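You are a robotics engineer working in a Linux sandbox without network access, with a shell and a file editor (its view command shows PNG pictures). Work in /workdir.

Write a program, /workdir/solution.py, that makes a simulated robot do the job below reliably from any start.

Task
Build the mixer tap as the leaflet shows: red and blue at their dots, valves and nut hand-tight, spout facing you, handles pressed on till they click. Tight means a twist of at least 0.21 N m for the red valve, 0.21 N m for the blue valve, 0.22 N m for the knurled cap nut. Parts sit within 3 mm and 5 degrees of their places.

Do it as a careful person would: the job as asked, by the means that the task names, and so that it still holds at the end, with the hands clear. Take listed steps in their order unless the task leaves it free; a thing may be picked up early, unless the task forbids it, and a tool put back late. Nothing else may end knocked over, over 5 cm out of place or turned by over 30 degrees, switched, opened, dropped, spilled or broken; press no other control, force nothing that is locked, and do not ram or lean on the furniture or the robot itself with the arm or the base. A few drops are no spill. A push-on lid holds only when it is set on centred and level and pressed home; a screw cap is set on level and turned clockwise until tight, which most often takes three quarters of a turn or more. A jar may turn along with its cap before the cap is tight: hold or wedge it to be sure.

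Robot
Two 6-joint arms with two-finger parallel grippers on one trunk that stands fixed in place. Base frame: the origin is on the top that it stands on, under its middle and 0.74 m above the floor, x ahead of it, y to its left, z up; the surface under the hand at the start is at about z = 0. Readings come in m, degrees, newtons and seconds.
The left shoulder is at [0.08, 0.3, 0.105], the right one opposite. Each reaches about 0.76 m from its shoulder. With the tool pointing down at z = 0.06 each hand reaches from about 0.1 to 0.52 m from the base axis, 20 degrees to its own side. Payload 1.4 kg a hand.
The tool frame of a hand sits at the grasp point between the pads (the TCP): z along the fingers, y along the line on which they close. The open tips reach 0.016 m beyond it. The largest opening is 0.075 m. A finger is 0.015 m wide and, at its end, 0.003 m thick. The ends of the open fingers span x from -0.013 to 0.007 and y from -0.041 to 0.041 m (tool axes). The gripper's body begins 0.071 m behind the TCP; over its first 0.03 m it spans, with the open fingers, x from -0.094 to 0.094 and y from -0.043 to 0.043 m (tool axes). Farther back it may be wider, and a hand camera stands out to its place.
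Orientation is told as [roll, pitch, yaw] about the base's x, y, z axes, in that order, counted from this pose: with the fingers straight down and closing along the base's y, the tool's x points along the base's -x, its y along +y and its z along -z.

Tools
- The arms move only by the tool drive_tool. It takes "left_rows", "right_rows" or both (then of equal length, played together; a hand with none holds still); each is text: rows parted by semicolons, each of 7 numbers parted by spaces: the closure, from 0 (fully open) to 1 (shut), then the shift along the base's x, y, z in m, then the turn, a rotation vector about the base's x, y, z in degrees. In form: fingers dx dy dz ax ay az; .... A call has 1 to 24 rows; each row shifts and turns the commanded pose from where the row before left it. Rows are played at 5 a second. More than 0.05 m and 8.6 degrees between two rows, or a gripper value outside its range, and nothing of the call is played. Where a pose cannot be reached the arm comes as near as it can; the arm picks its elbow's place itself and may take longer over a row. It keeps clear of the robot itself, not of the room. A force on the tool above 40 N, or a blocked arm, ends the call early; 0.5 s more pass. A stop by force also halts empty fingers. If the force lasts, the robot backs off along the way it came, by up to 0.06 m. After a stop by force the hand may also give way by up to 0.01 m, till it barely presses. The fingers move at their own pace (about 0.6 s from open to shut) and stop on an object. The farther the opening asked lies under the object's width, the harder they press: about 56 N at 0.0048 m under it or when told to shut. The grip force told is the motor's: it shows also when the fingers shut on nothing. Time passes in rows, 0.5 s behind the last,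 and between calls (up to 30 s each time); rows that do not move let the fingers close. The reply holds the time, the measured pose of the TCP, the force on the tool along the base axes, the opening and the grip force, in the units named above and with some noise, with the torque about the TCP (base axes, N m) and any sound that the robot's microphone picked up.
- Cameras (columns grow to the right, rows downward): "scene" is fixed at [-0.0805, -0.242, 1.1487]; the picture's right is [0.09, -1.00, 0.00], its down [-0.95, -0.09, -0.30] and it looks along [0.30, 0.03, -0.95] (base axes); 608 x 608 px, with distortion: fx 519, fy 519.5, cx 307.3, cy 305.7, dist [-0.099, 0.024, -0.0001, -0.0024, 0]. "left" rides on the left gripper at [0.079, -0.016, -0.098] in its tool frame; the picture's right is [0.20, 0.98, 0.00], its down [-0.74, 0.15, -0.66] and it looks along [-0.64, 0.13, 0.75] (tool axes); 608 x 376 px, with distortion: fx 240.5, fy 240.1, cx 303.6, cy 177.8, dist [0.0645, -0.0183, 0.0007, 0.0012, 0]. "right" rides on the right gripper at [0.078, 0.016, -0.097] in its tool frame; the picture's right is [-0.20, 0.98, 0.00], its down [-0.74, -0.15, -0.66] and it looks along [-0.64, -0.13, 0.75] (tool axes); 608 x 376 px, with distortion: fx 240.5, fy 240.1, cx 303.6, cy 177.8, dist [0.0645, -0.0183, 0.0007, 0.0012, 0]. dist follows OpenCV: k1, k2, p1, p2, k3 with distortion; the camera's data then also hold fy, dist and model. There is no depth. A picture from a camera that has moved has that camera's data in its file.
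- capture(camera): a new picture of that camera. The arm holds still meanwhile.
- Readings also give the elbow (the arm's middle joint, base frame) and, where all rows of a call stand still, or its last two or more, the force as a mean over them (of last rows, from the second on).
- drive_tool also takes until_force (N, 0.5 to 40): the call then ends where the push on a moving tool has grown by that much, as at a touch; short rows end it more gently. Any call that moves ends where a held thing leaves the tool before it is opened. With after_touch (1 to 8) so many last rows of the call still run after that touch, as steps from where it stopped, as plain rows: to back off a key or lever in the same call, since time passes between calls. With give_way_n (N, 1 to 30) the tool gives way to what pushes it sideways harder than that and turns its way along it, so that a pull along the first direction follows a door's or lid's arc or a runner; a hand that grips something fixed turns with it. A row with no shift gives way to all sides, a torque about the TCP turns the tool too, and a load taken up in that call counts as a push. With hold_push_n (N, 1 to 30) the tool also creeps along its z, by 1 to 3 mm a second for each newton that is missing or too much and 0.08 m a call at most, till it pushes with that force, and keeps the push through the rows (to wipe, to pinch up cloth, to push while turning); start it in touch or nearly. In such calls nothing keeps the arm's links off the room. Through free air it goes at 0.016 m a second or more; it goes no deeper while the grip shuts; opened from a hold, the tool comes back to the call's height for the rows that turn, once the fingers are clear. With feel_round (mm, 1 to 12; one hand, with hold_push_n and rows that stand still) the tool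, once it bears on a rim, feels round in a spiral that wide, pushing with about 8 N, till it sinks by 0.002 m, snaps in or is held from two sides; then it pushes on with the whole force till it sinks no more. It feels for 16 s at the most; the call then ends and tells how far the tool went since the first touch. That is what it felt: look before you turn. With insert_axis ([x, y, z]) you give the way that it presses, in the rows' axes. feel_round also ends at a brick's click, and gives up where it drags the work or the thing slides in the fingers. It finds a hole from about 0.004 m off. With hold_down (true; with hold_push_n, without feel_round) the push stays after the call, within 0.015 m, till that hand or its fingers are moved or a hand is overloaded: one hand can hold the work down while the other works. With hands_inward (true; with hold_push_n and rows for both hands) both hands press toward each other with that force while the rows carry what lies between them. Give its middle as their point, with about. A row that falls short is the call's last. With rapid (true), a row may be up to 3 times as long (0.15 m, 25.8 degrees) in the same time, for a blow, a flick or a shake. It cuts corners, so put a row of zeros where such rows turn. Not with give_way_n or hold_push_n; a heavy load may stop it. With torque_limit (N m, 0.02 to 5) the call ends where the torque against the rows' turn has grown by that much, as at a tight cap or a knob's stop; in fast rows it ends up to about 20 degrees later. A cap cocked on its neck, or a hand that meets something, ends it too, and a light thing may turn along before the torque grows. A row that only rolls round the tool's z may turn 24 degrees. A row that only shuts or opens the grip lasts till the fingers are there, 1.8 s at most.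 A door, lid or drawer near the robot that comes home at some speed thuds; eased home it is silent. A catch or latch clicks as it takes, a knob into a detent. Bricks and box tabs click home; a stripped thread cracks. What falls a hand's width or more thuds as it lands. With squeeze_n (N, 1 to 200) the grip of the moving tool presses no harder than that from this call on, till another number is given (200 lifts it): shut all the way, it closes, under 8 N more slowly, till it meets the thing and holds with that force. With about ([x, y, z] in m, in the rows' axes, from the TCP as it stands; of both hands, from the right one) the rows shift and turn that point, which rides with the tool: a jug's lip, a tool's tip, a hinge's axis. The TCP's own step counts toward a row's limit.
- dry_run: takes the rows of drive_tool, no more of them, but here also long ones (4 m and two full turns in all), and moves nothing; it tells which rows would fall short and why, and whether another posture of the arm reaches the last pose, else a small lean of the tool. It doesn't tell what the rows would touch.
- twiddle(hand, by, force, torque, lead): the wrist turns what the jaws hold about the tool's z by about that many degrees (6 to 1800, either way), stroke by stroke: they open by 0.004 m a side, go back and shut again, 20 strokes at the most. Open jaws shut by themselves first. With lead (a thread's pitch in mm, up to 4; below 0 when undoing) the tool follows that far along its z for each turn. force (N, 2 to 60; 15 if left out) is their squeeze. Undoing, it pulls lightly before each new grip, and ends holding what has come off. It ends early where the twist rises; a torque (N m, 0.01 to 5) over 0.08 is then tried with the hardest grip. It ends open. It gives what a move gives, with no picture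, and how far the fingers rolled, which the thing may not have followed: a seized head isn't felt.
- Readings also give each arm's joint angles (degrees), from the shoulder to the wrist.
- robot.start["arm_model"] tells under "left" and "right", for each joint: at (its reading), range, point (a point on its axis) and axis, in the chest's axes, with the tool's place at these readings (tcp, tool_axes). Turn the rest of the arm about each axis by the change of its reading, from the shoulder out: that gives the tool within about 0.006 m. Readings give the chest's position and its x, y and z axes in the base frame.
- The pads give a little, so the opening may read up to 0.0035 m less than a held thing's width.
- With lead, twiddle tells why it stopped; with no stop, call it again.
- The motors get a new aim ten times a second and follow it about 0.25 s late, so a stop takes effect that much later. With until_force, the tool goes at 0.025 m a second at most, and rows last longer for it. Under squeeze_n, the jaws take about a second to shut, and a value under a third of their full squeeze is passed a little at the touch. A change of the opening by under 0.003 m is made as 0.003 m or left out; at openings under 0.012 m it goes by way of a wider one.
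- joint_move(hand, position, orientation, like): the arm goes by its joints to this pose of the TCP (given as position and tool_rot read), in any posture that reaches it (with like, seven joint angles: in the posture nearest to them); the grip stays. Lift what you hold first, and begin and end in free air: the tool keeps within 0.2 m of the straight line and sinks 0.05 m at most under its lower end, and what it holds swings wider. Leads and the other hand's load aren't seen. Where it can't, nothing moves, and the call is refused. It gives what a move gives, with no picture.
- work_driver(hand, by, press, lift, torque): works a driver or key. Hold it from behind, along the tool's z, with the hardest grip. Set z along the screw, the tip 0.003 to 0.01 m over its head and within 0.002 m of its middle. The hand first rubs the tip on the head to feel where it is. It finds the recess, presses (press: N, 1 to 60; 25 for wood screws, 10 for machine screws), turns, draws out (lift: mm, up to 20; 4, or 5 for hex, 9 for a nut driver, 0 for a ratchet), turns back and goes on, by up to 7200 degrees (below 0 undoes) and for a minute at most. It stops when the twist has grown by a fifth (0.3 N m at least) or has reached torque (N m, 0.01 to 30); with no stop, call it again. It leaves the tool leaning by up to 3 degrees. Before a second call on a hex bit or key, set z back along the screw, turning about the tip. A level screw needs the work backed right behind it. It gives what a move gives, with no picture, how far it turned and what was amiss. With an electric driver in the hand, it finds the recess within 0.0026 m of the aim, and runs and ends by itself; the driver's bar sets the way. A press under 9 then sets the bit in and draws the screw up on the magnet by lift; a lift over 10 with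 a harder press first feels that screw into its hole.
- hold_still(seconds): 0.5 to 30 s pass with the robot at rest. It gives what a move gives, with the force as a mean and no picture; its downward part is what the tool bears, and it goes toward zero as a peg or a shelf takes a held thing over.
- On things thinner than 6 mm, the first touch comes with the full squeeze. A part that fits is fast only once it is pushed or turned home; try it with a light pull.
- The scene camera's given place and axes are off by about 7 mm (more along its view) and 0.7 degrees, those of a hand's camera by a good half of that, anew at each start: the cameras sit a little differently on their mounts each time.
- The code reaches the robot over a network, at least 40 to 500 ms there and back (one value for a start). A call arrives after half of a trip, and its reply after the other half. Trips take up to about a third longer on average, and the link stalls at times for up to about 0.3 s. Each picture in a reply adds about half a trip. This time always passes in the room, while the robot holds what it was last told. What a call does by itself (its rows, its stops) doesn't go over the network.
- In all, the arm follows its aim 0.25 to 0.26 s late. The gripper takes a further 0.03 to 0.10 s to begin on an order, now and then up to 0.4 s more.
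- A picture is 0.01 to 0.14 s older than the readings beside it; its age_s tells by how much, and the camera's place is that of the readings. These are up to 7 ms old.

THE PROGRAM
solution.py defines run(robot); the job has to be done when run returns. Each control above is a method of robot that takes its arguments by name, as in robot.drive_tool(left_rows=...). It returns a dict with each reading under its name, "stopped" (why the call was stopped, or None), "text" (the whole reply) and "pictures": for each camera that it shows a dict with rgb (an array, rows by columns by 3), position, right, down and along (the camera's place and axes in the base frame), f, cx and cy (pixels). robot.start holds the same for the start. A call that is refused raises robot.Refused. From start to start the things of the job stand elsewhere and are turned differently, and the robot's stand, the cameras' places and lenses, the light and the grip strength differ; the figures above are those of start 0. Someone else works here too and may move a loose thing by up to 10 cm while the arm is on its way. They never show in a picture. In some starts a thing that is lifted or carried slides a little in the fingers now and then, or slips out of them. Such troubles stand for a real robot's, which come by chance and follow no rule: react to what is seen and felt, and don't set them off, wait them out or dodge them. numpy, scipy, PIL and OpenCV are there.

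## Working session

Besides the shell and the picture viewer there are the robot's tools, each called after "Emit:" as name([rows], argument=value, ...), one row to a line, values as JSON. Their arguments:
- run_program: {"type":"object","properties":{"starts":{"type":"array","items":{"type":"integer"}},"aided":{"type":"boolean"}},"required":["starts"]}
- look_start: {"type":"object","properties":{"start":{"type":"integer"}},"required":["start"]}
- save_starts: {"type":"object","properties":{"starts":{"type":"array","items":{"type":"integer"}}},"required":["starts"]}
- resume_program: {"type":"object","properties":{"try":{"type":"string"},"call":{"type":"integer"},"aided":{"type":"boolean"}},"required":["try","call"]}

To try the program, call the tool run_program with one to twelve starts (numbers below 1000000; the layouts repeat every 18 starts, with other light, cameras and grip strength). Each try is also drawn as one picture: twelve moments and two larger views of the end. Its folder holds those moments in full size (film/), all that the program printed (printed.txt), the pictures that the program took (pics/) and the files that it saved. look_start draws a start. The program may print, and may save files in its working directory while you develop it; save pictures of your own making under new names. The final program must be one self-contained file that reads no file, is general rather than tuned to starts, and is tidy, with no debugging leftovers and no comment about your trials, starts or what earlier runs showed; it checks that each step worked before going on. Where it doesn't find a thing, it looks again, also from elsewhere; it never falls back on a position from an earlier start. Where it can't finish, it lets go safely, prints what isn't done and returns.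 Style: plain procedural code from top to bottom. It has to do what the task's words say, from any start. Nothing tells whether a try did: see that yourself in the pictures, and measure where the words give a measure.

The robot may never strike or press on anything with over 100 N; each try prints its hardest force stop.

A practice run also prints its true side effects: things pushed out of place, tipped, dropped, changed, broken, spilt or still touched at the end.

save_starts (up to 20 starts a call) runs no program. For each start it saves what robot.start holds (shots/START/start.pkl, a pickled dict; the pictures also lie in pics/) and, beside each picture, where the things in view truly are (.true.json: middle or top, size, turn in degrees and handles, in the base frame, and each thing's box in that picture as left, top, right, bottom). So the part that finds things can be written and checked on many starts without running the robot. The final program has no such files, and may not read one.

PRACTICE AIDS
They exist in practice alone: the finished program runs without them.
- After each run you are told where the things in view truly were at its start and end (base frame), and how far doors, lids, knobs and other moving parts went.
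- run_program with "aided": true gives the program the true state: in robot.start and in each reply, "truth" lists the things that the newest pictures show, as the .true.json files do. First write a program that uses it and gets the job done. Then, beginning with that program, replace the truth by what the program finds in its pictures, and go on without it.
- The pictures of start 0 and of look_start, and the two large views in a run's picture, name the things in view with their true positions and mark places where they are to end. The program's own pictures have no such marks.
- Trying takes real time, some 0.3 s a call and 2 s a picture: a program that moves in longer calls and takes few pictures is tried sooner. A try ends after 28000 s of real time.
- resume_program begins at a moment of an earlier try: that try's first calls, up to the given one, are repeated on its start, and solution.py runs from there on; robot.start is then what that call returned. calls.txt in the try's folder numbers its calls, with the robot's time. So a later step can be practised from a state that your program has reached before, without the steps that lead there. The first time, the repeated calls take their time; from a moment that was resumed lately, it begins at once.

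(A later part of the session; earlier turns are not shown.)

View /workdir/v/a.png

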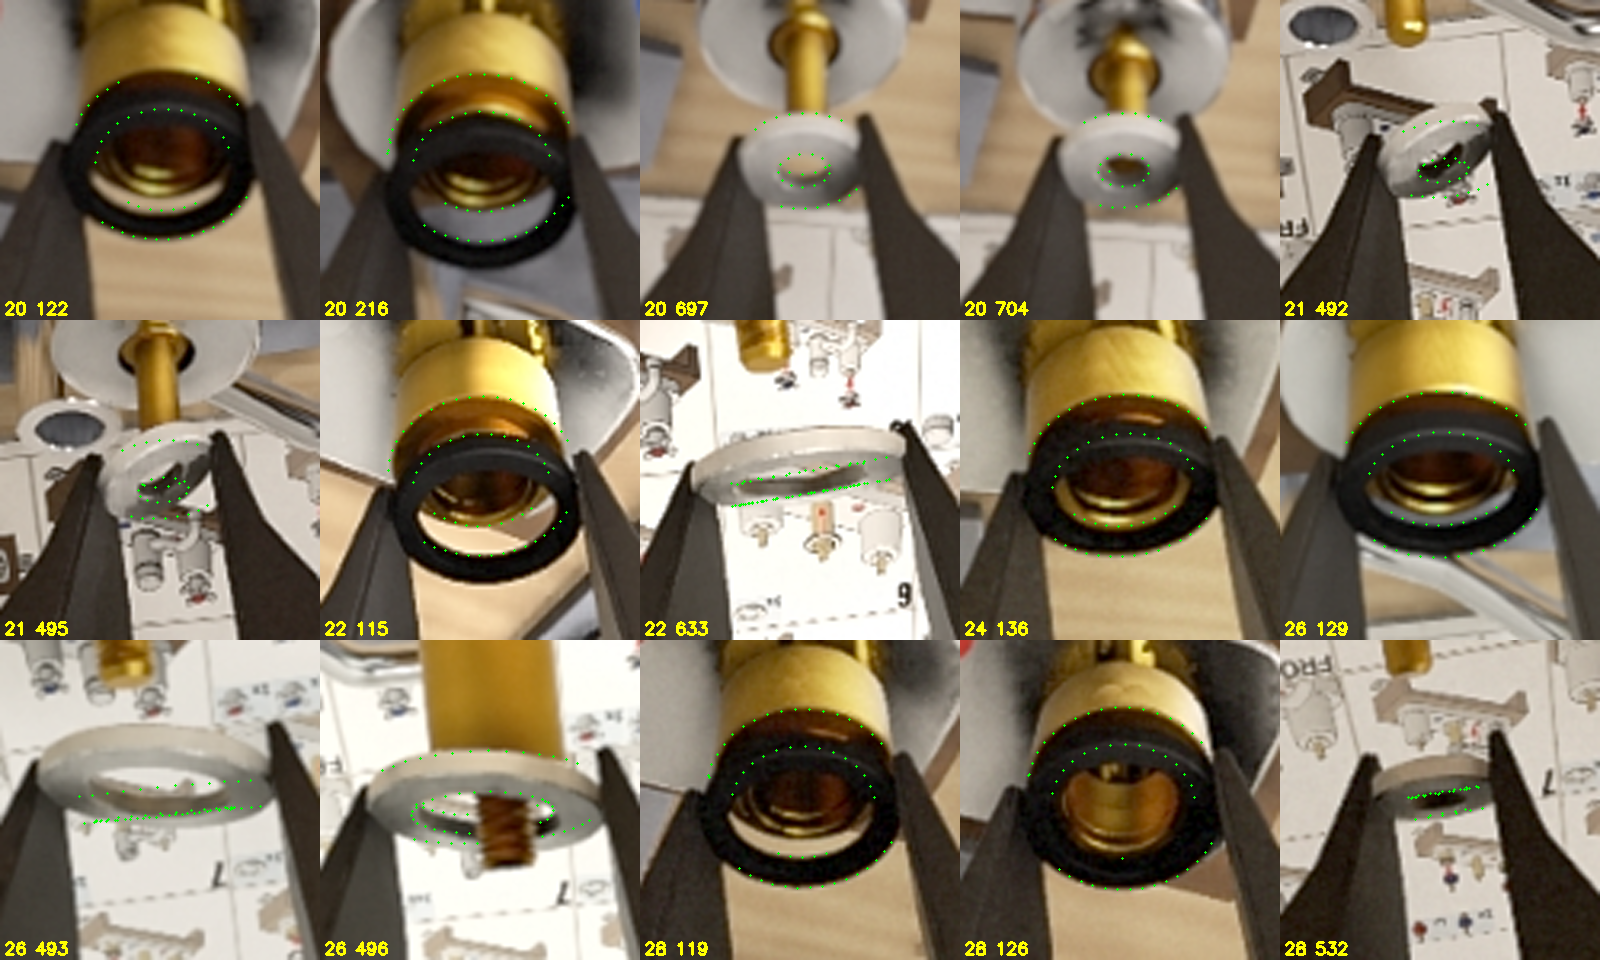

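```bash
cd /workdir; wc -l src/*.py; cat src/a_base.py src/b_move.py
```

```text
  192 src/a_base.py
  197 src/b_move.py
  236 src/c_see.py
  131 src/d_shapes.py
  192 src/e_calib.py
  252 src/f_find.py
  115 src/g_plan.py
  156 src/h_handle.py
  273 src/i_steps.py
  128 src/j_run.py
 1872 total
"""Builds the mixer tap of the leaflet with the right arm.

Lengths are in mm and angles in degrees. The world frame lies on the table under the
tap's post, with y toward the red dot. A part's frame has its origin at the middle of
its foot and z along its axis. Poses are 4 x 4 matrices.
"""
import itertools

import cv2
import numpy as np
from scipy.spatial.transform import Rotation


class Record:
    """A bundle of named values."""

    def __init__(self, **values):
        self.__dict__.update(values)


class Failed(Exception):
    """A step did not work out."""


S = Record()
UP = np.array([0.0, 0.0, 1.0])


# ---------------------------------------------------------------- geometry

def unit(v):
    return v / np.maximum(np.linalg.norm(v, axis=-1, keepdims=True), 1e-9)


def length(v):
    return np.linalg.norm(v, axis=-1)


def shift(p):
    p = np.asarray(p, float)
    pose = np.zeros(p.shape[:-1] + (4, 4)) + np.eye(4)
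    pose[..., :3, 3] = p
    return pose


def spin(axis, angle):
    """Turns about the x (0), y (1) or z (2) axis."""
    angle = np.radians(angle)
    i, j = (axis + 1) % 3, (axis + 2) % 3
    pose = np.zeros(np.shape(angle) + (4, 4)) + np.eye(4)
    pose[..., i, i] = pose[..., j, j] = np.cos(angle)
    pose[..., j, i] = np.sin(angle)
    pose[..., i, j] = -np.sin(angle)
    return pose


def motion(x):
    """The pose of a rotation vector followed by a shift."""
    x = np.asarray(x, float)
    pose = shift(x[..., 3:])
    pose[..., :3, :3] = Rotation.from_rotvec(x[..., :3], degrees=True).as_matrix()
    return pose


def numbers(pose):
    """The inverse of motion."""
    turn = Rotation.from_matrix(pose[..., :3, :3]).as_rotvec(degrees=True)
    return np.concatenate([turn, pose[..., :3, 3]], axis=-1)


def inverse(pose):
    return np.linalg.inv(pose)


def carry(pose, points):
    return np.asarray(points, float) @ np.swapaxes(pose[..., :3, :3], -1, -2) + (
        pose[..., None, :3, 3] if np.ndim(points) > 1 else pose[..., :3, 3])


def origin(pose):
    return pose[..., :3, 3]


def tilt(pose):
    return np.degrees(np.arccos(np.clip(pose[..., 2, 2], -1, 1)))


def azimuth(v):
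    return np.degrees(np.arctan2(v[..., 1], v[..., 0]))


def yaw_of(pose):
    return azimuth(np.array([pose[0, 0] + pose[1, 1], pose[1, 0] - pose[0, 1]]))


def wrap(angle):
    return (angle + 180) % 360 - 180


def grid(*axes):
    return np.array(list(itertools.product(*axes)), float)


# ---------------------------------------------------------------- the arm's model

DOWN = np.diag([-1.0, 1.0, -1.0, 1.0])
ARM_FOOT = shift([60, -300, 0])
LINKS = np.array([[0, 0, 0], [20, 0, 105], [0, 0, 264], [245, 0, 60], [0, 0, -74], [0, 0, 0]])
AXES = (2, 1, 1, 1, 0, 2)
SENSES = np.array([1, 1, 1, 1, -1, -1])
ZEROS = np.array([0, 0, 90, 90, 90, 0])
WRIST_TO_TOOL = shift([-44, 0, -166.25]) @ DOWN
LIMITS = np.array([[-148, -88, 2, -88, 2, -118], [173, 118, 175, 88, 178, 118]])
CAMERA_MOUNT = motion([-29.49, -36.28, 96.84, 78.7, 16.0, -98.6])

# How far the true arm may differ from its readings: joint offsets, sag per N m,
# the pose of its foot in the world, and the camera on its mount.
ERROR_SPREAD = np.array([0.01, 3, 3, 3, 3, 3, 0, 0.3, 0.4, 0.8, 0.8, 0,
                         0.3, 0.3, 20, 200, 200, 3, 0.3, 0.3, 0.3, 2.5, 2.5, 3.5]) + 1e-4


def joint_frames(q):
    frames, pose = [], np.eye(4)
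    for j in range(6):
        pose = pose @ shift(LINKS[j]) @ spin(AXES[j], SENSES[j] * (q[..., j] - ZEROS[j]))
        frames.append(pose)
    return frames


def forward(q):
    return joint_frames(q)[5] @ WRIST_TO_TOOL


def backward(pose):
    """The joint angles for a pose of the tool over the arm's foot; NaN beyond reach."""
    wrist = pose @ inverse(WRIST_TO_TOOL)
    q1 = azimuth(origin(wrist))
    m = spin(2, -q1) @ wrist
    pitch = np.arctan2(m[..., 0, 2], m[..., 2, 2])
    out = m[..., 0, 3] + 74 * np.sin(pitch) - 20
    up = m[..., 2, 3] + 74 * np.cos(pitch) - 105
    span, upper, fore = np.hypot(out, up), 264, np.hypot(245, 60)
    with np.errstate(invalid="ignore"):
        q2 = np.arctan2(out, up) - np.arccos((span**2 + upper**2 - fore**2) / (2 * span * upper))
    forearm = np.arctan2(out - upper * np.sin(q2), up - upper * np.cos(q2)) - np.arctan2(245, 60)
    angles = [np.radians(q1), q2, forearm - q2, pitch - forearm,
              np.arcsin(np.clip(m[..., 1, 2], -1, 1)), -np.arctan2(m[..., 1, 0], m[..., 1, 1])]
    return np.degrees(np.stack(angles, axis=-1)) + ZEROS


def weight_torques(q):
    frames = joint_frames(q)
    masses = ((3, 12.0, origin(frames[2])), (4, 7.0, origin(frames[3])),
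              (6, 11.0, carry(frames[5], [0, 0, -40])))
    torques = [sum(weight * np.sum(np.cross(at - origin(frames[j]), -UP) * frames[j][..., :3, AXES[j]], -1)
                   for last, weight, at in masses if j < last) for j in range(6)]
    return np.stack(torques, axis=-1) * SENSES / 1000


def arm_foot(errors):
    return shift(S.foot_guess) @ motion(errors[12:18])


def true_tool(q, errors=None):
    """Where the tool is in the world when the joints read q."""
    errors = S.errors if errors is None else errors
    return arm_foot(errors) @ forward(q + errors[:6] + errors[6:12] * weight_torques(q))


def true_mount(errors):
    return CAMERA_MOUNT @ motion(errors[18:])


def joints_for(pose):
    """What the joints must read for the tool to be at this pose in the world."""
    q = backward(inverse(arm_foot(S.errors)) @ pose) - S.errors[:6]
    return q - S.errors[6:12] * weight_torques(q - S.errors[6:12] * weight_torques(q))


def joint_margin(q):
    return np.nan_to_num(np.minimum(q - LIMITS[0], LIMITS[1] - q).min(-1), nan=-99)


def attitude(heading, lean):
    """Fingers down, closing level, and leaning toward the heading."""
    return spin(2, heading) @ spin(1, -np.asarray(lean, float)) @ DOWN


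def bearing(point):
    return azimuth(point - origin(arm_foot(S.errors)))


# ---------------------------------------------------------------- room to move

FINGER_TIP = 15.0
FINGER_BACK = [[5.5, 0.1, 14.6], [6.3, 2.5, 14.7], [6.3, 7.5, -12.6], [6.3, 13.9, -28.2], [6.3, 22.6, -48.9],
               [6.3, 26, -56], [6.3, 27, -75]]
FINGER_PAD = [[5.5, 0.1, 14.6], [-4.5, 0, 14.5], [-17.4, 0.1, 0.4], [-32.1, 1.1, -15.7], [-46.8, 2.1, -32.2],
              [-80, 2, -70]]
FINGER_BALLS = np.array(
    [[x, out, z, r] for z, out, r, xs in (
        (13.5, 1.5, 2, (-4, 0, 4)), (8, 2, 2.5, (-9, -2, 4)), (1, 2.5, 3, (-14, -5, 4)),
        (-9, 3.5, 4.5, (-21, -9, 3)), (-23, 6, 7, (-31, -16, 0)), (-41, 10, 11, (-46, -25, -4)),
        (-60, 12, 14, (-74, -50, -27, -6))) for x in xs])
HAND_BALLS = np.array(
    [[x, y, -88, 20] for x in (-76, -44, -10) for y in (-28, 0, 28)]
    + [[-44, 0, -125, 34], [-44, 0, -166, 46], [20, 12, -110, 8], [50, 16, -110, 8], [84, 16, -107, 20]])
ARM_BALLS = np.array([[0, 0, 0, 55], [60, 0, 60, 50], [150, 0, 60, 45], [245, 0, 60, 50]])
HIGH_POSTURES = backward(shift([[280, 0, 270], [150, 0, 230], [400, 0, 250]]) @ attitude(0, [35, 12, 42]))


def block(centre, half, top, rounding=0.0, yaw=0.0):
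    """An upright obstacle with a rounded rectangle for its footprint."""
    return [centre[0], centre[1], np.cos(np.radians(yaw)), np.sin(np.radians(yaw)),
            half[0] - rounding, half[1] - rounding, rounding, top]


def pillar(centre, radius, top):
    return block(centre, (radius, radius), top, radius)


def distances(points, blocks):
    """The distance from each point to each obstacle."""
    cx, cy, cos, sin, hx, hy, rounding, top = np.array(blocks, np.float32).T
    points = points.astype(np.float32)
    x, y = points[..., 0, None] - cx, points[..., 1, None] - cy
    a, b = abs(x * cos + y * sin) - hx, abs(y * cos - x * sin) - hy
    side = np.hypot(np.maximum(a, 0), np.maximum(b, 0)) + np.minimum(np.maximum(a, b), 0) - rounding
    above = points[..., 2, None] - top
    return np.hypot(np.maximum(side, 0), np.maximum(above, 0)) + np.minimum(np.maximum(side, above), 0)


def hand_balls(opening):
    fingers = [FINGER_BALLS * [1, side, 1, 1] + [0, side * opening / 2, 0, 0] for side in (1, -1)]
    return np.concatenate(fingers + [HAND_BALLS])


def clearances(poses, balls, blocks):
    """The room between each obstacle and the balls, carried by each pose."""
    poses = np.reshape(poses, (-1, 4, 4))
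    pieces = [(distances(carry(poses[i:i + 50], balls[:, :3]), blocks) - balls[:, 3:]).min(1)
              for i in range(0, len(poses), 50)]
    return np.concatenate(pieces + [np.zeros((0, len(blocks)))])


def arm_room(q, balls, blocks):
    """The room between each obstacle and the forearm or the hand's balls, at each set of joint angles."""
    forearm = arm_foot(S.errors) @ joint_frames(q + S.errors[:6])[2]
    return np.minimum(clearances(true_tool(q), balls, blocks), clearances(forearm, ARM_BALLS, blocks))


# ---------------------------------------------------------------- moving

def take_reading(reply):
    S.reading = reply
    pose = shift(np.array(reply["right_position"]) * 1000)
    pose[:3, :3] = Rotation.from_euler("xyz", reply["right_tool_rot"], degrees=True).as_matrix()
    told = np.delete(reply["right_joint angles"], 2)
    finer = backward(inverse(ARM_FOOT) @ pose @ DOWN)
    S.q = finer if np.all(abs(finer - told) < 1) else told
    S.opening = reply["right_opening"] * 1000


def tool():
    return true_tool(S.q)


def row_texts(path, closure):
    poses = forward(np.array(path))
    turns = numbers(poses[1:] @ inverse(poses[:-1]))[:, :3]
    steps = np.diff(origin(poses), axis=0) / 1000
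    return ["%.4f %.6f %.6f %.6f %.4f %.4f %.4f" % (closure, *step, *turn) for step, turn in zip(steps, turns)]


def drive(rows, **options):
    """Plays rows and tells whether they went to their end."""
    for i in range(0, len(rows), 24):
        try:
            take_reading(S.robot.drive_tool(right_rows=";".join(rows[i:i + 24]), **options))
        except S.robot.Refused as refusal:
            raise Failed("a move was refused: %s" % refusal)
        if S.reading["stopped"] or "out of reach" in S.reading["text"]:
            note("stopped", S.reading["stopped"], [l for l in S.reading["text"].split("\n") if "reach" in l])  #D
            return False
    return True


def play(path, **options):
    """Shifts the arm's aim along a path of joint angles."""
    return drive(row_texts(path, S.closure), **options)


def joint_line(a, b, step=28.0):
    ends = forward(np.array([a, b]))
    turn = length(numbers(ends[1] @ inverse(ends[0]))[:3])
    count = int(max(length(origin(ends[1]) - origin(ends[0])) / step, turn / 6.5, abs(b - a).max() / 6.5)) + 1
    while True:
        path = a + (b - a) * np.linspace(0, 1, count + 1)[:, None]
        poses = forward(path)
        turns = length(numbers(poses[1:] @ inverse(poses[:-1]))[:, :3])
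        if turns.max() < 8 and length(np.diff(origin(poses), axis=0)).max() < 1.5 * step:
            return path
        count += 1


def route(start, goal, balls, blocks, margin=18.0):
    """A path of joint angles that rises just as far as it must to keep clear of things."""
    best, best_room = None, -np.inf
    shares = sorted(itertools.product((0, 0.2, 0.45, 1), repeat=2), key=sum)
    for high, (a, b) in itertools.product(HIGH_POSTURES, shares):
        corners = [start] + [q + share * (high - q) * [0, 1, 1, 1, 1, 0]
                             for q, share in ((start, a), (goal, b)) if share] + [goal]
        fine = np.concatenate([joint_line(p, q, 12) for p, q in zip(corners, corners[1:])])
        room = arm_room(fine, balls, blocks)
        way = np.r_[0, np.cumsum(length(np.diff(origin(forward(fine)), axis=0)))][:, None]
        need = np.minimum(margin, np.minimum(room[0] + 0.2 * way, room[-1] + 0.2 * (way[-1] - way)) - 3)
        if (room - need).min() > best_room:
            best, best_room = corners, (room - need).min()
        if best_room >= 0:
            break
    if best_room < -margin / 2:
        raise Failed("no clear way for the arm")
    return np.concatenate([joint_line(p, q) for p, q in zip(best, best[1:])])


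def travel(goal):
    """Goes through free air to these joint angles."""
    for _ in range(2):
        path = route(S.q, goal, moving_balls(), obstacles())
        if play(np.r_[path, path[-1:]]):
            return
        check_hold()
    raise Failed("the arm was stopped on its way")


def try_travel(goal):
    try:
        travel(goal)
    except Failed:
        return False
    return True


def glide(pose, step=12.0, **options):
    """Goes straight to a pose from where the tool has got to."""
    start = tool()
    way = np.r_[numbers(pose @ inverse(start))[:3], origin(pose) - origin(start)]
    count = int(max(length(way[3:]) / step, length(way[:3]) / 6)) + 1
    moves = np.linspace(0, 1, count + 1)[:, None] * way
    path = joints_for(shift(origin(start)) @ motion(moves) @ shift(-origin(start)) @ start)
    if np.isnan(path).any():
        raise Failed("a pose is out of reach")
    return play(path, **options)


def lifted(pose, height):
    return shift(height * UP) @ pose


def raised(pose, height):
    """A pose of the tool so much higher, leaning outward where the arm can't reach it otherwise."""
    pivot = shift(origin(pose)) @ spin(2, bearing(origin(pose)))
    poses = lifted(pivot @ spin(1, -np.arange(0, 31, 3)) @ inverse(pivot) @ pose, height)
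    return poses[np.argmax(np.minimum(joint_margin(joints_for(poses)), 3))]


def withdraw(height):
    glide(raised(tool(), height), 10)


def nudge(way, step=12.0, **options):
    """Shifts the arm's aim, whether the tool can follow or not."""
    count = int(length(np.array(way, float)) / step) + 1
    row = "%.4f %.6f %.6f %.6f 0 0 0" % (S.closure, *(arm_foot(S.errors)[:3, :3].T @ way / count / 1000))
    return drive([row] * count, **options)


def set_opening(opening, **options):
    S.closure = float(np.clip(1 - opening / 75, 0, 1))
    play([S.q, S.q], **options)


def look():
    picture = S.robot.capture(camera="right")["pictures"]["right"]
    view = make_view(picture, S.q, S.opening)
    view.call = S.robot.count  #D
    return view
```

```bash
cd /workdir; cat src/c_see.py src/d_shapes.py
```

```text
# ---------------------------------------------------------------- pictures

def make_view(picture, q, opening):
    rgb = np.ascontiguousarray(picture["rgb"], np.uint8)
    lens = np.array([[picture["f"], 0, picture["cx"]], [0, picture["fy"], picture["cy"]], [0, 0, 1]])
    view = Record(rgb=rgb, lens=lens, dist=np.array(picture["dist"], float), q=q, opening=opening,
                  image=cv2.GaussianBlur((rgb / np.float32(255)) ** 0.75 * 255, (0, 0), 0.5), edges=None)
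    pose_view(view)
    return view


def pose_view(view):
    view.tool = true_tool(view.q)
    view.eye = view.tool @ true_mount(S.errors)
    view.free = finger_mask(view)


def pixels(view, local):
    """Where points, given in the camera's frame, show in the picture; far outside if behind it."""
    depth = np.maximum(local[..., 2], 1.0)
    x, y = local[..., 0] / depth, local[..., 1] / depth
    r2 = np.minimum(x * x + y * y, 3.0)
    k1, k2, p1, p2 = view.dist[:4]
    gain = 1 + k1 * r2 + k2 * r2 * r2
    u = x * gain + 2 * p1 * x * y + p2 * (r2 + 2 * x * x)
    v = y * gain + p1 * (r2 + 2 * y * y) + 2 * p2 * x * y
    return np.stack([u, v], -1) * np.diag(view.lens)[:2] + view.lens[:2, 2]


def project(view, points):
    return pixels(view, carry(inverse(view.eye), points))


def rays(view, uv):
    flat = cv2.undistortPoints(np.asarray(uv, float).reshape(-1, 1, 2), view.lens, view.dist).reshape(-1, 2)
    return unit(np.c_[flat, np.ones(len(flat))] @ view.eye[:3, :3].T)


def on_level(view, uv, height):
    ray = rays(view, uv)
    return origin(view.eye) + ray * ((height - view.eye[2, 3]) / np.minimum(ray[:, 2:], -1e-3))


def sample(image, uv, how=cv2.INTER_LINEAR):
    flat = np.asarray(uv, np.float32).reshape(-1, 2)
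    padded = np.resize(flat, (len(flat) // 1024 + 1, 1024, 2))
    values = cv2.remap(image, padded, None, how).reshape((-1,) + image.shape[2:])
    return values[:len(flat)].reshape(uv.shape[:-1] + image.shape[2:])


def is_free(view, uv):
    return sample(view.free, uv, cv2.INTER_NEAREST) > 0


def finger_points(opening, side, points):
    return np.array(points, float) * [1, side, 1] + [0, side * opening / 2, 0]


def finger_mask(view):
    """Marks the part of the picture that the gripper leaves free."""
    free = np.zeros(view.rgb.shape[:2], np.uint8)
    free[3:262, 3:-3] = 1
    camera = inverse(view.eye) @ view.tool
    for side in (1, -1):
        back = finger_points(view.opening, side, FINGER_BACK)
        pad = finger_points(view.opening, side, FINGER_PAD)
        outline = pixels(view, carry(camera, np.r_[back[::-1], pad])).round().astype(np.int32)
        cv2.fillPoly(free, [outline], 0)
        cv2.polylines(free, [outline], True, 0, 5)
    return free


# ---------------------------------------------------------------- outlines of things

def rim(radius, height, centre=(0, 0), start=0, end=360):
    count = int(np.clip(radius * (end - start) / 130, 4 + (end - start) / 40, 48))
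    angle = np.radians(start + (np.arange(count) + 0.5) * (end - start) / count)
    cos, sin = np.cos(angle), np.sin(angle)
    return np.c_[centre[0] + radius * cos, centre[1] + radius * sin, height + 0 * cos, -sin, cos, 0 * cos]


def line(*corners, step=4.0):
    pieces = []
    for a, b in zip(np.array(corners[:-1], float), np.array(corners[1:], float)):
        count = max(int(length(b - a) / step), 1)
        share = (np.arange(count)[:, None] + 0.5) / count
        pieces.append(np.c_[a + share * (b - a), np.tile(unit(b - a), (count, 1))])
    return np.concatenate(pieces)


def bar(a, b, radius, bore=0.0):
    return [*a, *b, radius, bore]


def rod(radius, low, high, centre=(0, 0), bore=0.0):
    return bar((*centre, low), (*centre, high), radius, bore)


def shape(edges, rods=(), solids=(), soft=()):
    """Sharp edges, cylinders whose sides show, and cylinders that only hide what is behind them.

    Soft edges show only where they stand against the background.
    """
    sides = [np.c_[piece, np.full(len(piece), way * r[6])] for r in rods for way in (1, -1)
             for piece in [line(r[:3], r[3:6], step=2.5)]]
    edges = [np.c_[edge, np.full(len(edge), flag)] for flag, group in enumerate((edges, soft)) for edge in group]
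    return Record(edges=np.concatenate(edges), sides=np.concatenate(sides + [np.zeros((0, 7))]),
                  solids=np.array(list(rods) + list(solids), float).reshape(-1, 8))


def moved_lines(lines, pose):
    return np.c_[carry(pose, lines[:, :3]), lines[:, 3:6] @ pose[:3, :3].T, lines[:, 6:]]


def moved_solids(solids, pose):
    return np.c_[carry(pose, solids[:, :3]), carry(pose, solids[:, 3:6]), solids[:, 6:]]


def hidden(points, eye, solids, skin=0.3):
    """Which points lie behind one of the cylinders, as seen from the eye."""
    axis = unit(solids[:, 3:6] - solids[:, :3])
    height = length(solids[:, 3:6] - solids[:, :3])
    start = points[:, None] - solids[:, :3]
    way = (eye - points)[:, None]
    start_z, way_z = (start * axis).sum(2), (way * axis).sum(2) + 1e-9
    a = (way * way).sum(2) - way_z**2 + 1e-9
    b = (start * way).sum(2) - start_z * way_z
    c = (start * start).sum(2) - start_z**2
    square = b * b - a * (c - (solids[:, 6] - skin) ** 2)
    root = np.sqrt(np.maximum(square, 0))
    low, high = (skin - start_z) / way_z, (height - skin - start_z) / way_z
    enter = np.maximum(np.maximum((-b - root) / a, np.minimum(low, high)), 0)
    leave = np.minimum(np.minimum((-b + root) / a, np.maximum(low, high)), 1)
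    widest = np.maximum((a * enter + 2 * b) * enter, (a * leave + 2 * b) * leave) + c
    return ((square > 0) & (leave > enter) & (widest >= (solids[:, 7] + skin) ** 2 * (solids[:, 7] > 0))).any(1)


def outline(form, eye):
    """The points and directions of a shape's edges that face an eye given in the shape's frame."""
    middle, axis, radius = form.sides[:, :3], form.sides[:, 3:6], form.sides[:, 6:]
    toward = eye - middle
    toward -= axis * (toward * axis).sum(1, keepdims=True)
    near = np.minimum(abs(radius) / length(toward)[:, None], 0.99)
    side = abs(radius) * near * unit(toward) + radius * np.sqrt(1 - near**2) * np.cross(axis, unit(toward))
    points, ways = np.r_[form.edges[:, :3], middle + side], np.r_[form.edges[:, 3:6], axis]
    shown = ~hidden(points, eye, form.solids)
    soft = np.flatnonzero(form.edges[:, 6])
    shown[soft] &= ~hidden(points[soft], 2 * points[soft] - eye, form.solids)
    return points[shown], ways[shown]


def seen_outline(view, form, pose, screens):
    """The same in the world, without what the fingers or the screening cylinders hide."""
    points, ways = outline(form, origin(inverse(pose) @ view.eye))
    points, ways = carry(pose, points), ways @ pose[:3, :3].T
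    shown = is_free(view, project(view, points))
    if screens is not None and len(screens):
        shown[shown] = ~hidden(points[shown], origin(view.eye), screens)
    return points[shown], ways[shown]


def normals(view, points, ways):
    uv = project(view, points)
    along = unit(project(view, points + 0.1 * ways) - uv)
    return uv, along[..., ::-1] * [1, -1]


def edge_map(view):
    """Strength and doubled direction of the picture's edges, sharp and blurred."""
    if view.edges is None:
        gx, gy = (cv2.Sobel(view.image, cv2.CV_32F, *d, scale=1 / 8) for d in ((1, 0), (0, 1)))
        xx, yy, xy = (gx * gx).sum(2), (gy * gy).sum(2), (gx * gy).sum(2)
        field = np.dstack([xx - yy, 2 * xy]) / (xx + yy + 90)[..., None] * view.free[..., None]
        view.edges = field.astype(np.float32)
    return view.edges


def edge_scores(view, points, ways):
    """How well outlines (the last axis but one runs along each) lie on edges, from -1 to 1."""
    uv, n = normals(view, points, ways)
    field = sample(edge_map(view), uv)
    return (field[..., 0] * (n[..., 0] ** 2 - n[..., 1] ** 2) + field[..., 1] * 2 * n[..., 0] * n[..., 1]).mean(-1)


def best_pose(view, form, poses, screens=None):
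    """The best of some poses that lie near one another, and its score."""
    middle = poses[len(poses) // 2]
    points, ways = seen_outline(view, form, middle, screens)
    if len(points) < 8:
        return middle, 0.0
    stride = len(points) // 150 + 1
    moves = poses @ inverse(middle)
    scores = edge_scores(view, carry(moves, points[::stride]), ways[::stride] @ np.swapaxes(moves[:, :3, :3], 1, 2))
    return poses[scores.argmax()], scores.max()


def nearest_edges(view, uv, normal, reach):
    """The distance along each normal to the picture's edge, and that edge's weight."""
    steps = np.arange(-reach - 0.5, reach + 0.51, 0.25)
    profile = sample(view.image, uv[:, None] + steps[:, None] * normal[:, None], cv2.INTER_CUBIC)
    slope, steps = length(profile[:, 4:] - profile[:, :-4]), steps[2:-2]
    best = (slope * np.exp(-0.5 * (steps / reach) ** 2)).argmax(1)
    strength = slope[np.arange(len(best)), best]
    found = (best > 0) & (best < len(steps) - 1) & (strength > 7)
    return steps[best], found * np.minimum(strength / 22, 1)


def fit(views, form, pose, spread, pivot=None, screens=None, prior=None, reaches=(4, 3, 2.5, 2, 1.5, 1.5)):
    """Moves a pose until the shape's outline lies on the edges in the pictures.

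    spread tells how far it may turn about and shift along the pivot's axes from the prior pose.
    """
    prior = pose if prior is None else prior
    pivot = shift(origin(prior)) if pivot is None else pivot
    x = numbers(inverse(pivot) @ pose @ inverse(prior) @ pivot)
    stiffness = np.diag(1 / np.array(spread, float) ** 2)
    for reach in reaches:
        information, pull, matched, count = np.zeros((6, 6)), -stiffness @ x, 0.0, 0
        nudges = pivot @ motion(x + 0.01 * np.eye(6)) @ inverse(pivot @ motion(x))
        for view in views:
            points, ways = seen_outline(view, form, pose, screens)
            if len(points) < 4:
                continue
            uv, normal = normals(view, points, ways)
            gap, weight = nearest_edges(view, uv, normal, reach)
            slopes = ((project(view, carry(nudges, points)) - uv) * normal).sum(2) / 0.01
            matched += np.sum(weight * (abs(gap) < 0.8))
            count += len(points)
            weight = weight / (1 + (3 * gap / reach) ** 2) / 0.6
            information += (slopes * weight) @ slopes.T
            pull += slopes @ (weight * gap)
        x = x + np.linalg.solve(information + stiffness, pull)
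        pose = pivot @ motion(x) @ inverse(pivot) @ prior
    return Record(pose=pose, x=x, information=information, match=matched / max(count, 1), count=count)


# ---------------------------------------------------------------- the things of the job

PLATE_TOP, SOCKET_TOP, BOSS_TOP, POST_TOP, STUD_TOP = 62.2, 81.4, 85.0, 117.0, 130.0
SOCKETS = {"red": (0.0, 76.0), "blue": (0.0, -76.0)}
DOTS = np.array([[-11, 38.1, PLATE_TOP], [-11, -38.1, PLATE_TOP]])
TAP = shape(
    [rim(r, z, at) for at in SOCKETS.values() for r, z in ((16, SOCKET_TOP), (9.3, BOSS_TOP))]
    + [rim(6.8, PLATE_TOP, dot) for dot in DOTS] + [rim(10.9, POST_TOP), rim(4.9, STUD_TOP)]
    + [line((x, -79, PLATE_TOP), (x, 92, PLATE_TOP)) for x in (-27, 27)]
    + [rim(27, PLATE_TOP, (0, -79), 180, 360), line((-13, 106, PLATE_TOP), (13, 106, PLATE_TOP)),
       rim(14, PLATE_TOP, (13, 92), 0, 90), rim(14, PLATE_TOP, (-13, 92), 90, 180)],
    [rod(16, 65, SOCKET_TOP, at) for at in SOCKETS.values()] + [rod(10.9, 65, POST_TOP), rod(4.9, POST_TOP, STUD_TOP)],
    [rod(10.8, 62, BOSS_TOP, at) for at in SOCKETS.values()])
TAP_SOLIDS = np.r_[TAP.solids, [rod(27, 40, PLATE_TOP, (0, y)) for y in np.linspace(-79, 79, 7)],
                   [bar((x, -120, z), (x, 120, z), r) for x, z, r in ((0, 25, 30), (-36, 38, 9), (36, 38, 9))],
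                   [bar((-45, y, z), (45, y, z), 10) for y in (-111, 111) for z in (10, 24, 37)]]
ROOM = [block((0, 0), (45, 120), 46), block((0, 0), (12, 140), 4), block((0, 0), (27, 106), PLATE_TOP, 14),
        pillar((0, 0), 11, POST_TOP), pillar((0, 0), 5, STUD_TOP),
        *[pillar(at, 16, BOSS_TOP) for at in SOCKETS.values()],
        block((0, -850), (2000, 500), 900),
        block((0, 864), (2000, 500), 55), block((0, 900), (2000, 500), 120)]


def flat_ring(outer, inner, low, high, shaded=True):
    """A ring with eased edges. Where it is shaded, the upper edge of its hole shows all round."""
    rims = [rim(inner, high), rim(outer, high), rim(outer, low), rim(inner + 0.5, low)]
    return shape(rims[:shaded], solids=[rod(outer, low, high, bore=inner)], soft=rims[shaded:])


def kind(name, form, height, grips=(), paint=(), squeeze=200, supports=(0, 10), colour=None, symmetry=0):
    """A kind of thing. A grip is a level on its axis, its width there and how far the tips may reach past it."""
    top = form.edges[0, 2]
    return Record(name=name, form=form, height=height, grips=grips, squeeze=squeeze, supports=supports,
                  paint=[(shade, points[:, :3]) for shade, points in paint], colour=colour, symmetry=symmetry,
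                  middle=np.array([0, 0, height / 2]), least=0.45 if height < 6 else 0.3, top=top,
                  shiny=name.endswith(("shroud", "spout", "nut", "handle")),
                  radii=np.unique(length(form.edges[abs(form.edges[:, 2] - top) < 0.5, :2]).round(1)))


SPOKES = [bar((a * x, a * y, 21), (b * x, b * y, 21), radius)
          for a, b, radius in ((10, 19, 2.4), (21.5, 24.7, 4)) for x, y in ((1, 0), (0, 1), (-1, 0), (0, -1))]
KNOB_ENDS = [moved_lines(rim(3.6, 24.9), shift(21 * UP) @ spin(2, yaw) @ spin(1, 90)) for yaw in (0, 90, 180, 270)]
TUBE_PATH = [(17, 19.4), (40, 27.7), (82, 60.5), (103, 63), (117, 53), (117, 30)]
TUBE = [bar((a[0], 0, a[1]), (b[0], 0, b[1]), 7.4) for a, b in zip(TUBE_PATH, TUBE_PATH[1:])]
VALVE = shape([rim(8.6, 0), rim(14.9, 16.2), rim(14.9, 33.9), rim(7, 37.9), rim(3.75, 62)],
              [rod(8.7, 0, 16.2), rod(15.4, 16.2, 33.9), rod(7, 33.9, 37.9), rod(3.85, 37.9, 62)])
SHROUD = shape([rim(7.7, 46.4), rim(22, 0), rim(22, 42.5)], [rod(22, 0, 42.5)], [rod(20.3, 40, 46.2)], [rim(20.3, 46.2)])
SPOUT = shape([rim(17.5, 48.7), rim(11.5, 48.7), rim(17.5, 0)], [rod(17.5, 0, 48.2)] + TUBE)
NUT = shape([rim(15.8, 18.9), rim(17.5, 0)], [rod(17.5, 0, 14.7)], [rod(15.8, 14, 18.9), rod(6, 18, 22)])
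HANDLE = shape([rim(8.6, 29), rim(10.9, 26.2), rim(10.9, 0)] + KNOB_ENDS, [rod(10.9, 0, 16)] + SPOKES,
               [rod(9, 15, 25), rod(10.9, 24, 26.2), rod(8.6, 24, 29)])
KINDS = {k.name: k for k in [
    *[kind(colour + " valve", VALVE, 62, [(26, 30, 5), (8, 17, 5), (50, 7.5, 4)],
           [(colour, rim(10, 25)), ("brass", line((0, 0, 46), (0, 0, 60), step=2))], colour=colour) for colour in SOCKETS],
    kind("large ring", flat_ring(19, 11.5, 0.25, 3.75), 4, [(2, 37, 3.5), (2, 37, 2)], [("white", rim(15, 4))]),
    kind("small ring", flat_ring(11.05, 4.55, 0.25, 3.75), 4, [(2, 21.5, 3.5), (2, 21.5, 2)], [("white", rim(8, 4))]),
    kind("washer", flat_ring(16.8, 12.25, 0.45, 4.55, False), 5, [(2.5, 34, 3.5), (2.5, 34, 2)], [("black", rim(14, 5))], squeeze=5),
    kind("spout", SPOUT, 48.7, [(34, 35.5, 12)], [("plain", rim(14.5, 48.7))], supports=(0, 8), symmetry=1),
    *[kind(colour + " handle", HANDLE, 28, [(21, 50, 6)], [(colour, rim(5, 29))], colour=colour, symmetry=4)
      for colour in SOCKETS],
    kind("shroud", SHROUD, 46.4, [(30, 44, 9)], [("plain", rim(14, 46))]),
    kind("nut", NUT, 22, [(10, 35, 5.5)], [("plain", np.r_[rim(4, 21.5), rim(11, 20.5)])])]}

PEG_SEAT = 18.0
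PEGS = [(x, y, r) for x, r in ((-100, 15), (-33, 13.5), (35, 9), (100, 15)) for y in (-32, 32)]
TRAY = kind("tray", shape([line((-135, -62.5, 10), (135, -62.5, 10), (135, 62.5, 10), (-135, 62.5, 10),
                                (-135, -62.5, 10), step=8)], solids=[rod(r, 10, 21.5, (x, y)) for x, y, r in PEGS]), 10)
REST = kind("rest", shape([line((-100, -35, 8), (100, -35, 8), (100, 35, 8), (-100, 35, 8), (-100, -35, 8), step=8)],
                          solids=[rod(11, 8, 46, (x, 0)) for x in (-63, -50, 50, 63)]), 8)
SLABS = {"tray": (135, 62.5), "rest": (100, 35)}


def thing(sort, pose):
    """A thing at a pose; fitted names the step that has put it on the tap."""
    return Record(kind=sort, pose=pose, fitted=None)


def leaflet_blocks(foot, half_width):
    """The leaflet, which leans back from its foot, as a flight of steps."""
    return [block(carry(foot, [300, 0, 0]), (312 - 0.57 * low, half_width), low + 30, 0, azimuth(foot[:3, 0]))
            for low in range(0, 280, 30)]


def blocks_of(item):
    """A thing as obstacles."""
    blocks = []
    for solid in moved_solids(item.kind.form.solids, item.pose):
        a, b, radius = solid[:3], solid[3:6], solid[6]
        level = length(unit(b - a)[:2])
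        half = length((b - a)[:2]) / 2 + radius * np.sqrt(max(1 - level**2, 0))
        blocks.append(block((a + b) / 2, (half, radius), max(a[2], b[2]) + radius * level,
                            min(half, radius) * (level < 0.7), azimuth(b - a)))
    if item.kind.name in SLABS:
        blocks.append(block(origin(item.pose), SLABS[item.kind.name], item.kind.height, 0, azimuth(item.pose[:3, 0])))
    return blocks


def balls_of(sort):
    """Balls along the rims of a thing's cylinders."""
    balls = []
    for solid in sort.form.solids:
        a, b, radius = solid[:3], solid[3:6], solid[6]
        across = np.linalg.svd((b - a)[None])[2][1:]
        size = min(radius, length(b - a) / 2, 5)
        circle = rim(radius - size, 0)[::2, :2] @ across if radius > 8 else np.zeros((1, 3))
        for middle in (a + size * unit(b - a), b - size * unit(b - a)):
            balls.append(np.c_[middle + circle, np.full(len(circle), size if radius > 8 else radius)])
    return np.concatenate(balls)


def moving_balls():
    balls = hand_balls(S.opening)
    if S.held:
        load = balls_of(S.held.kind)
        balls = np.r_[balls, np.c_[carry(S.hold, load[:, :3]), load[:, 3]]]
    return balls


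def obstacles(without=None):
    base = origin(arm_foot(S.errors)) - origin(ARM_FOOT)
    blocks = [block((0, 0), (2000, 2000), S.unknown), pillar(base, 55, 900), pillar(origin(arm_foot(S.errors)), 55, 90)]
    others = [item for item in S.things if item not in (without, S.held)]
    return blocks + ROOM + S.leaflet + S.clutter + [b for item in others for b in blocks_of(item)]


def screens(without=None):
    """The cylinders that may hide something from the camera."""
    return np.concatenate([TAP_SOLIDS] + [moved_solids(item.kind.form.solids, item.pose)
                                          for item in S.things if item is not without])
```

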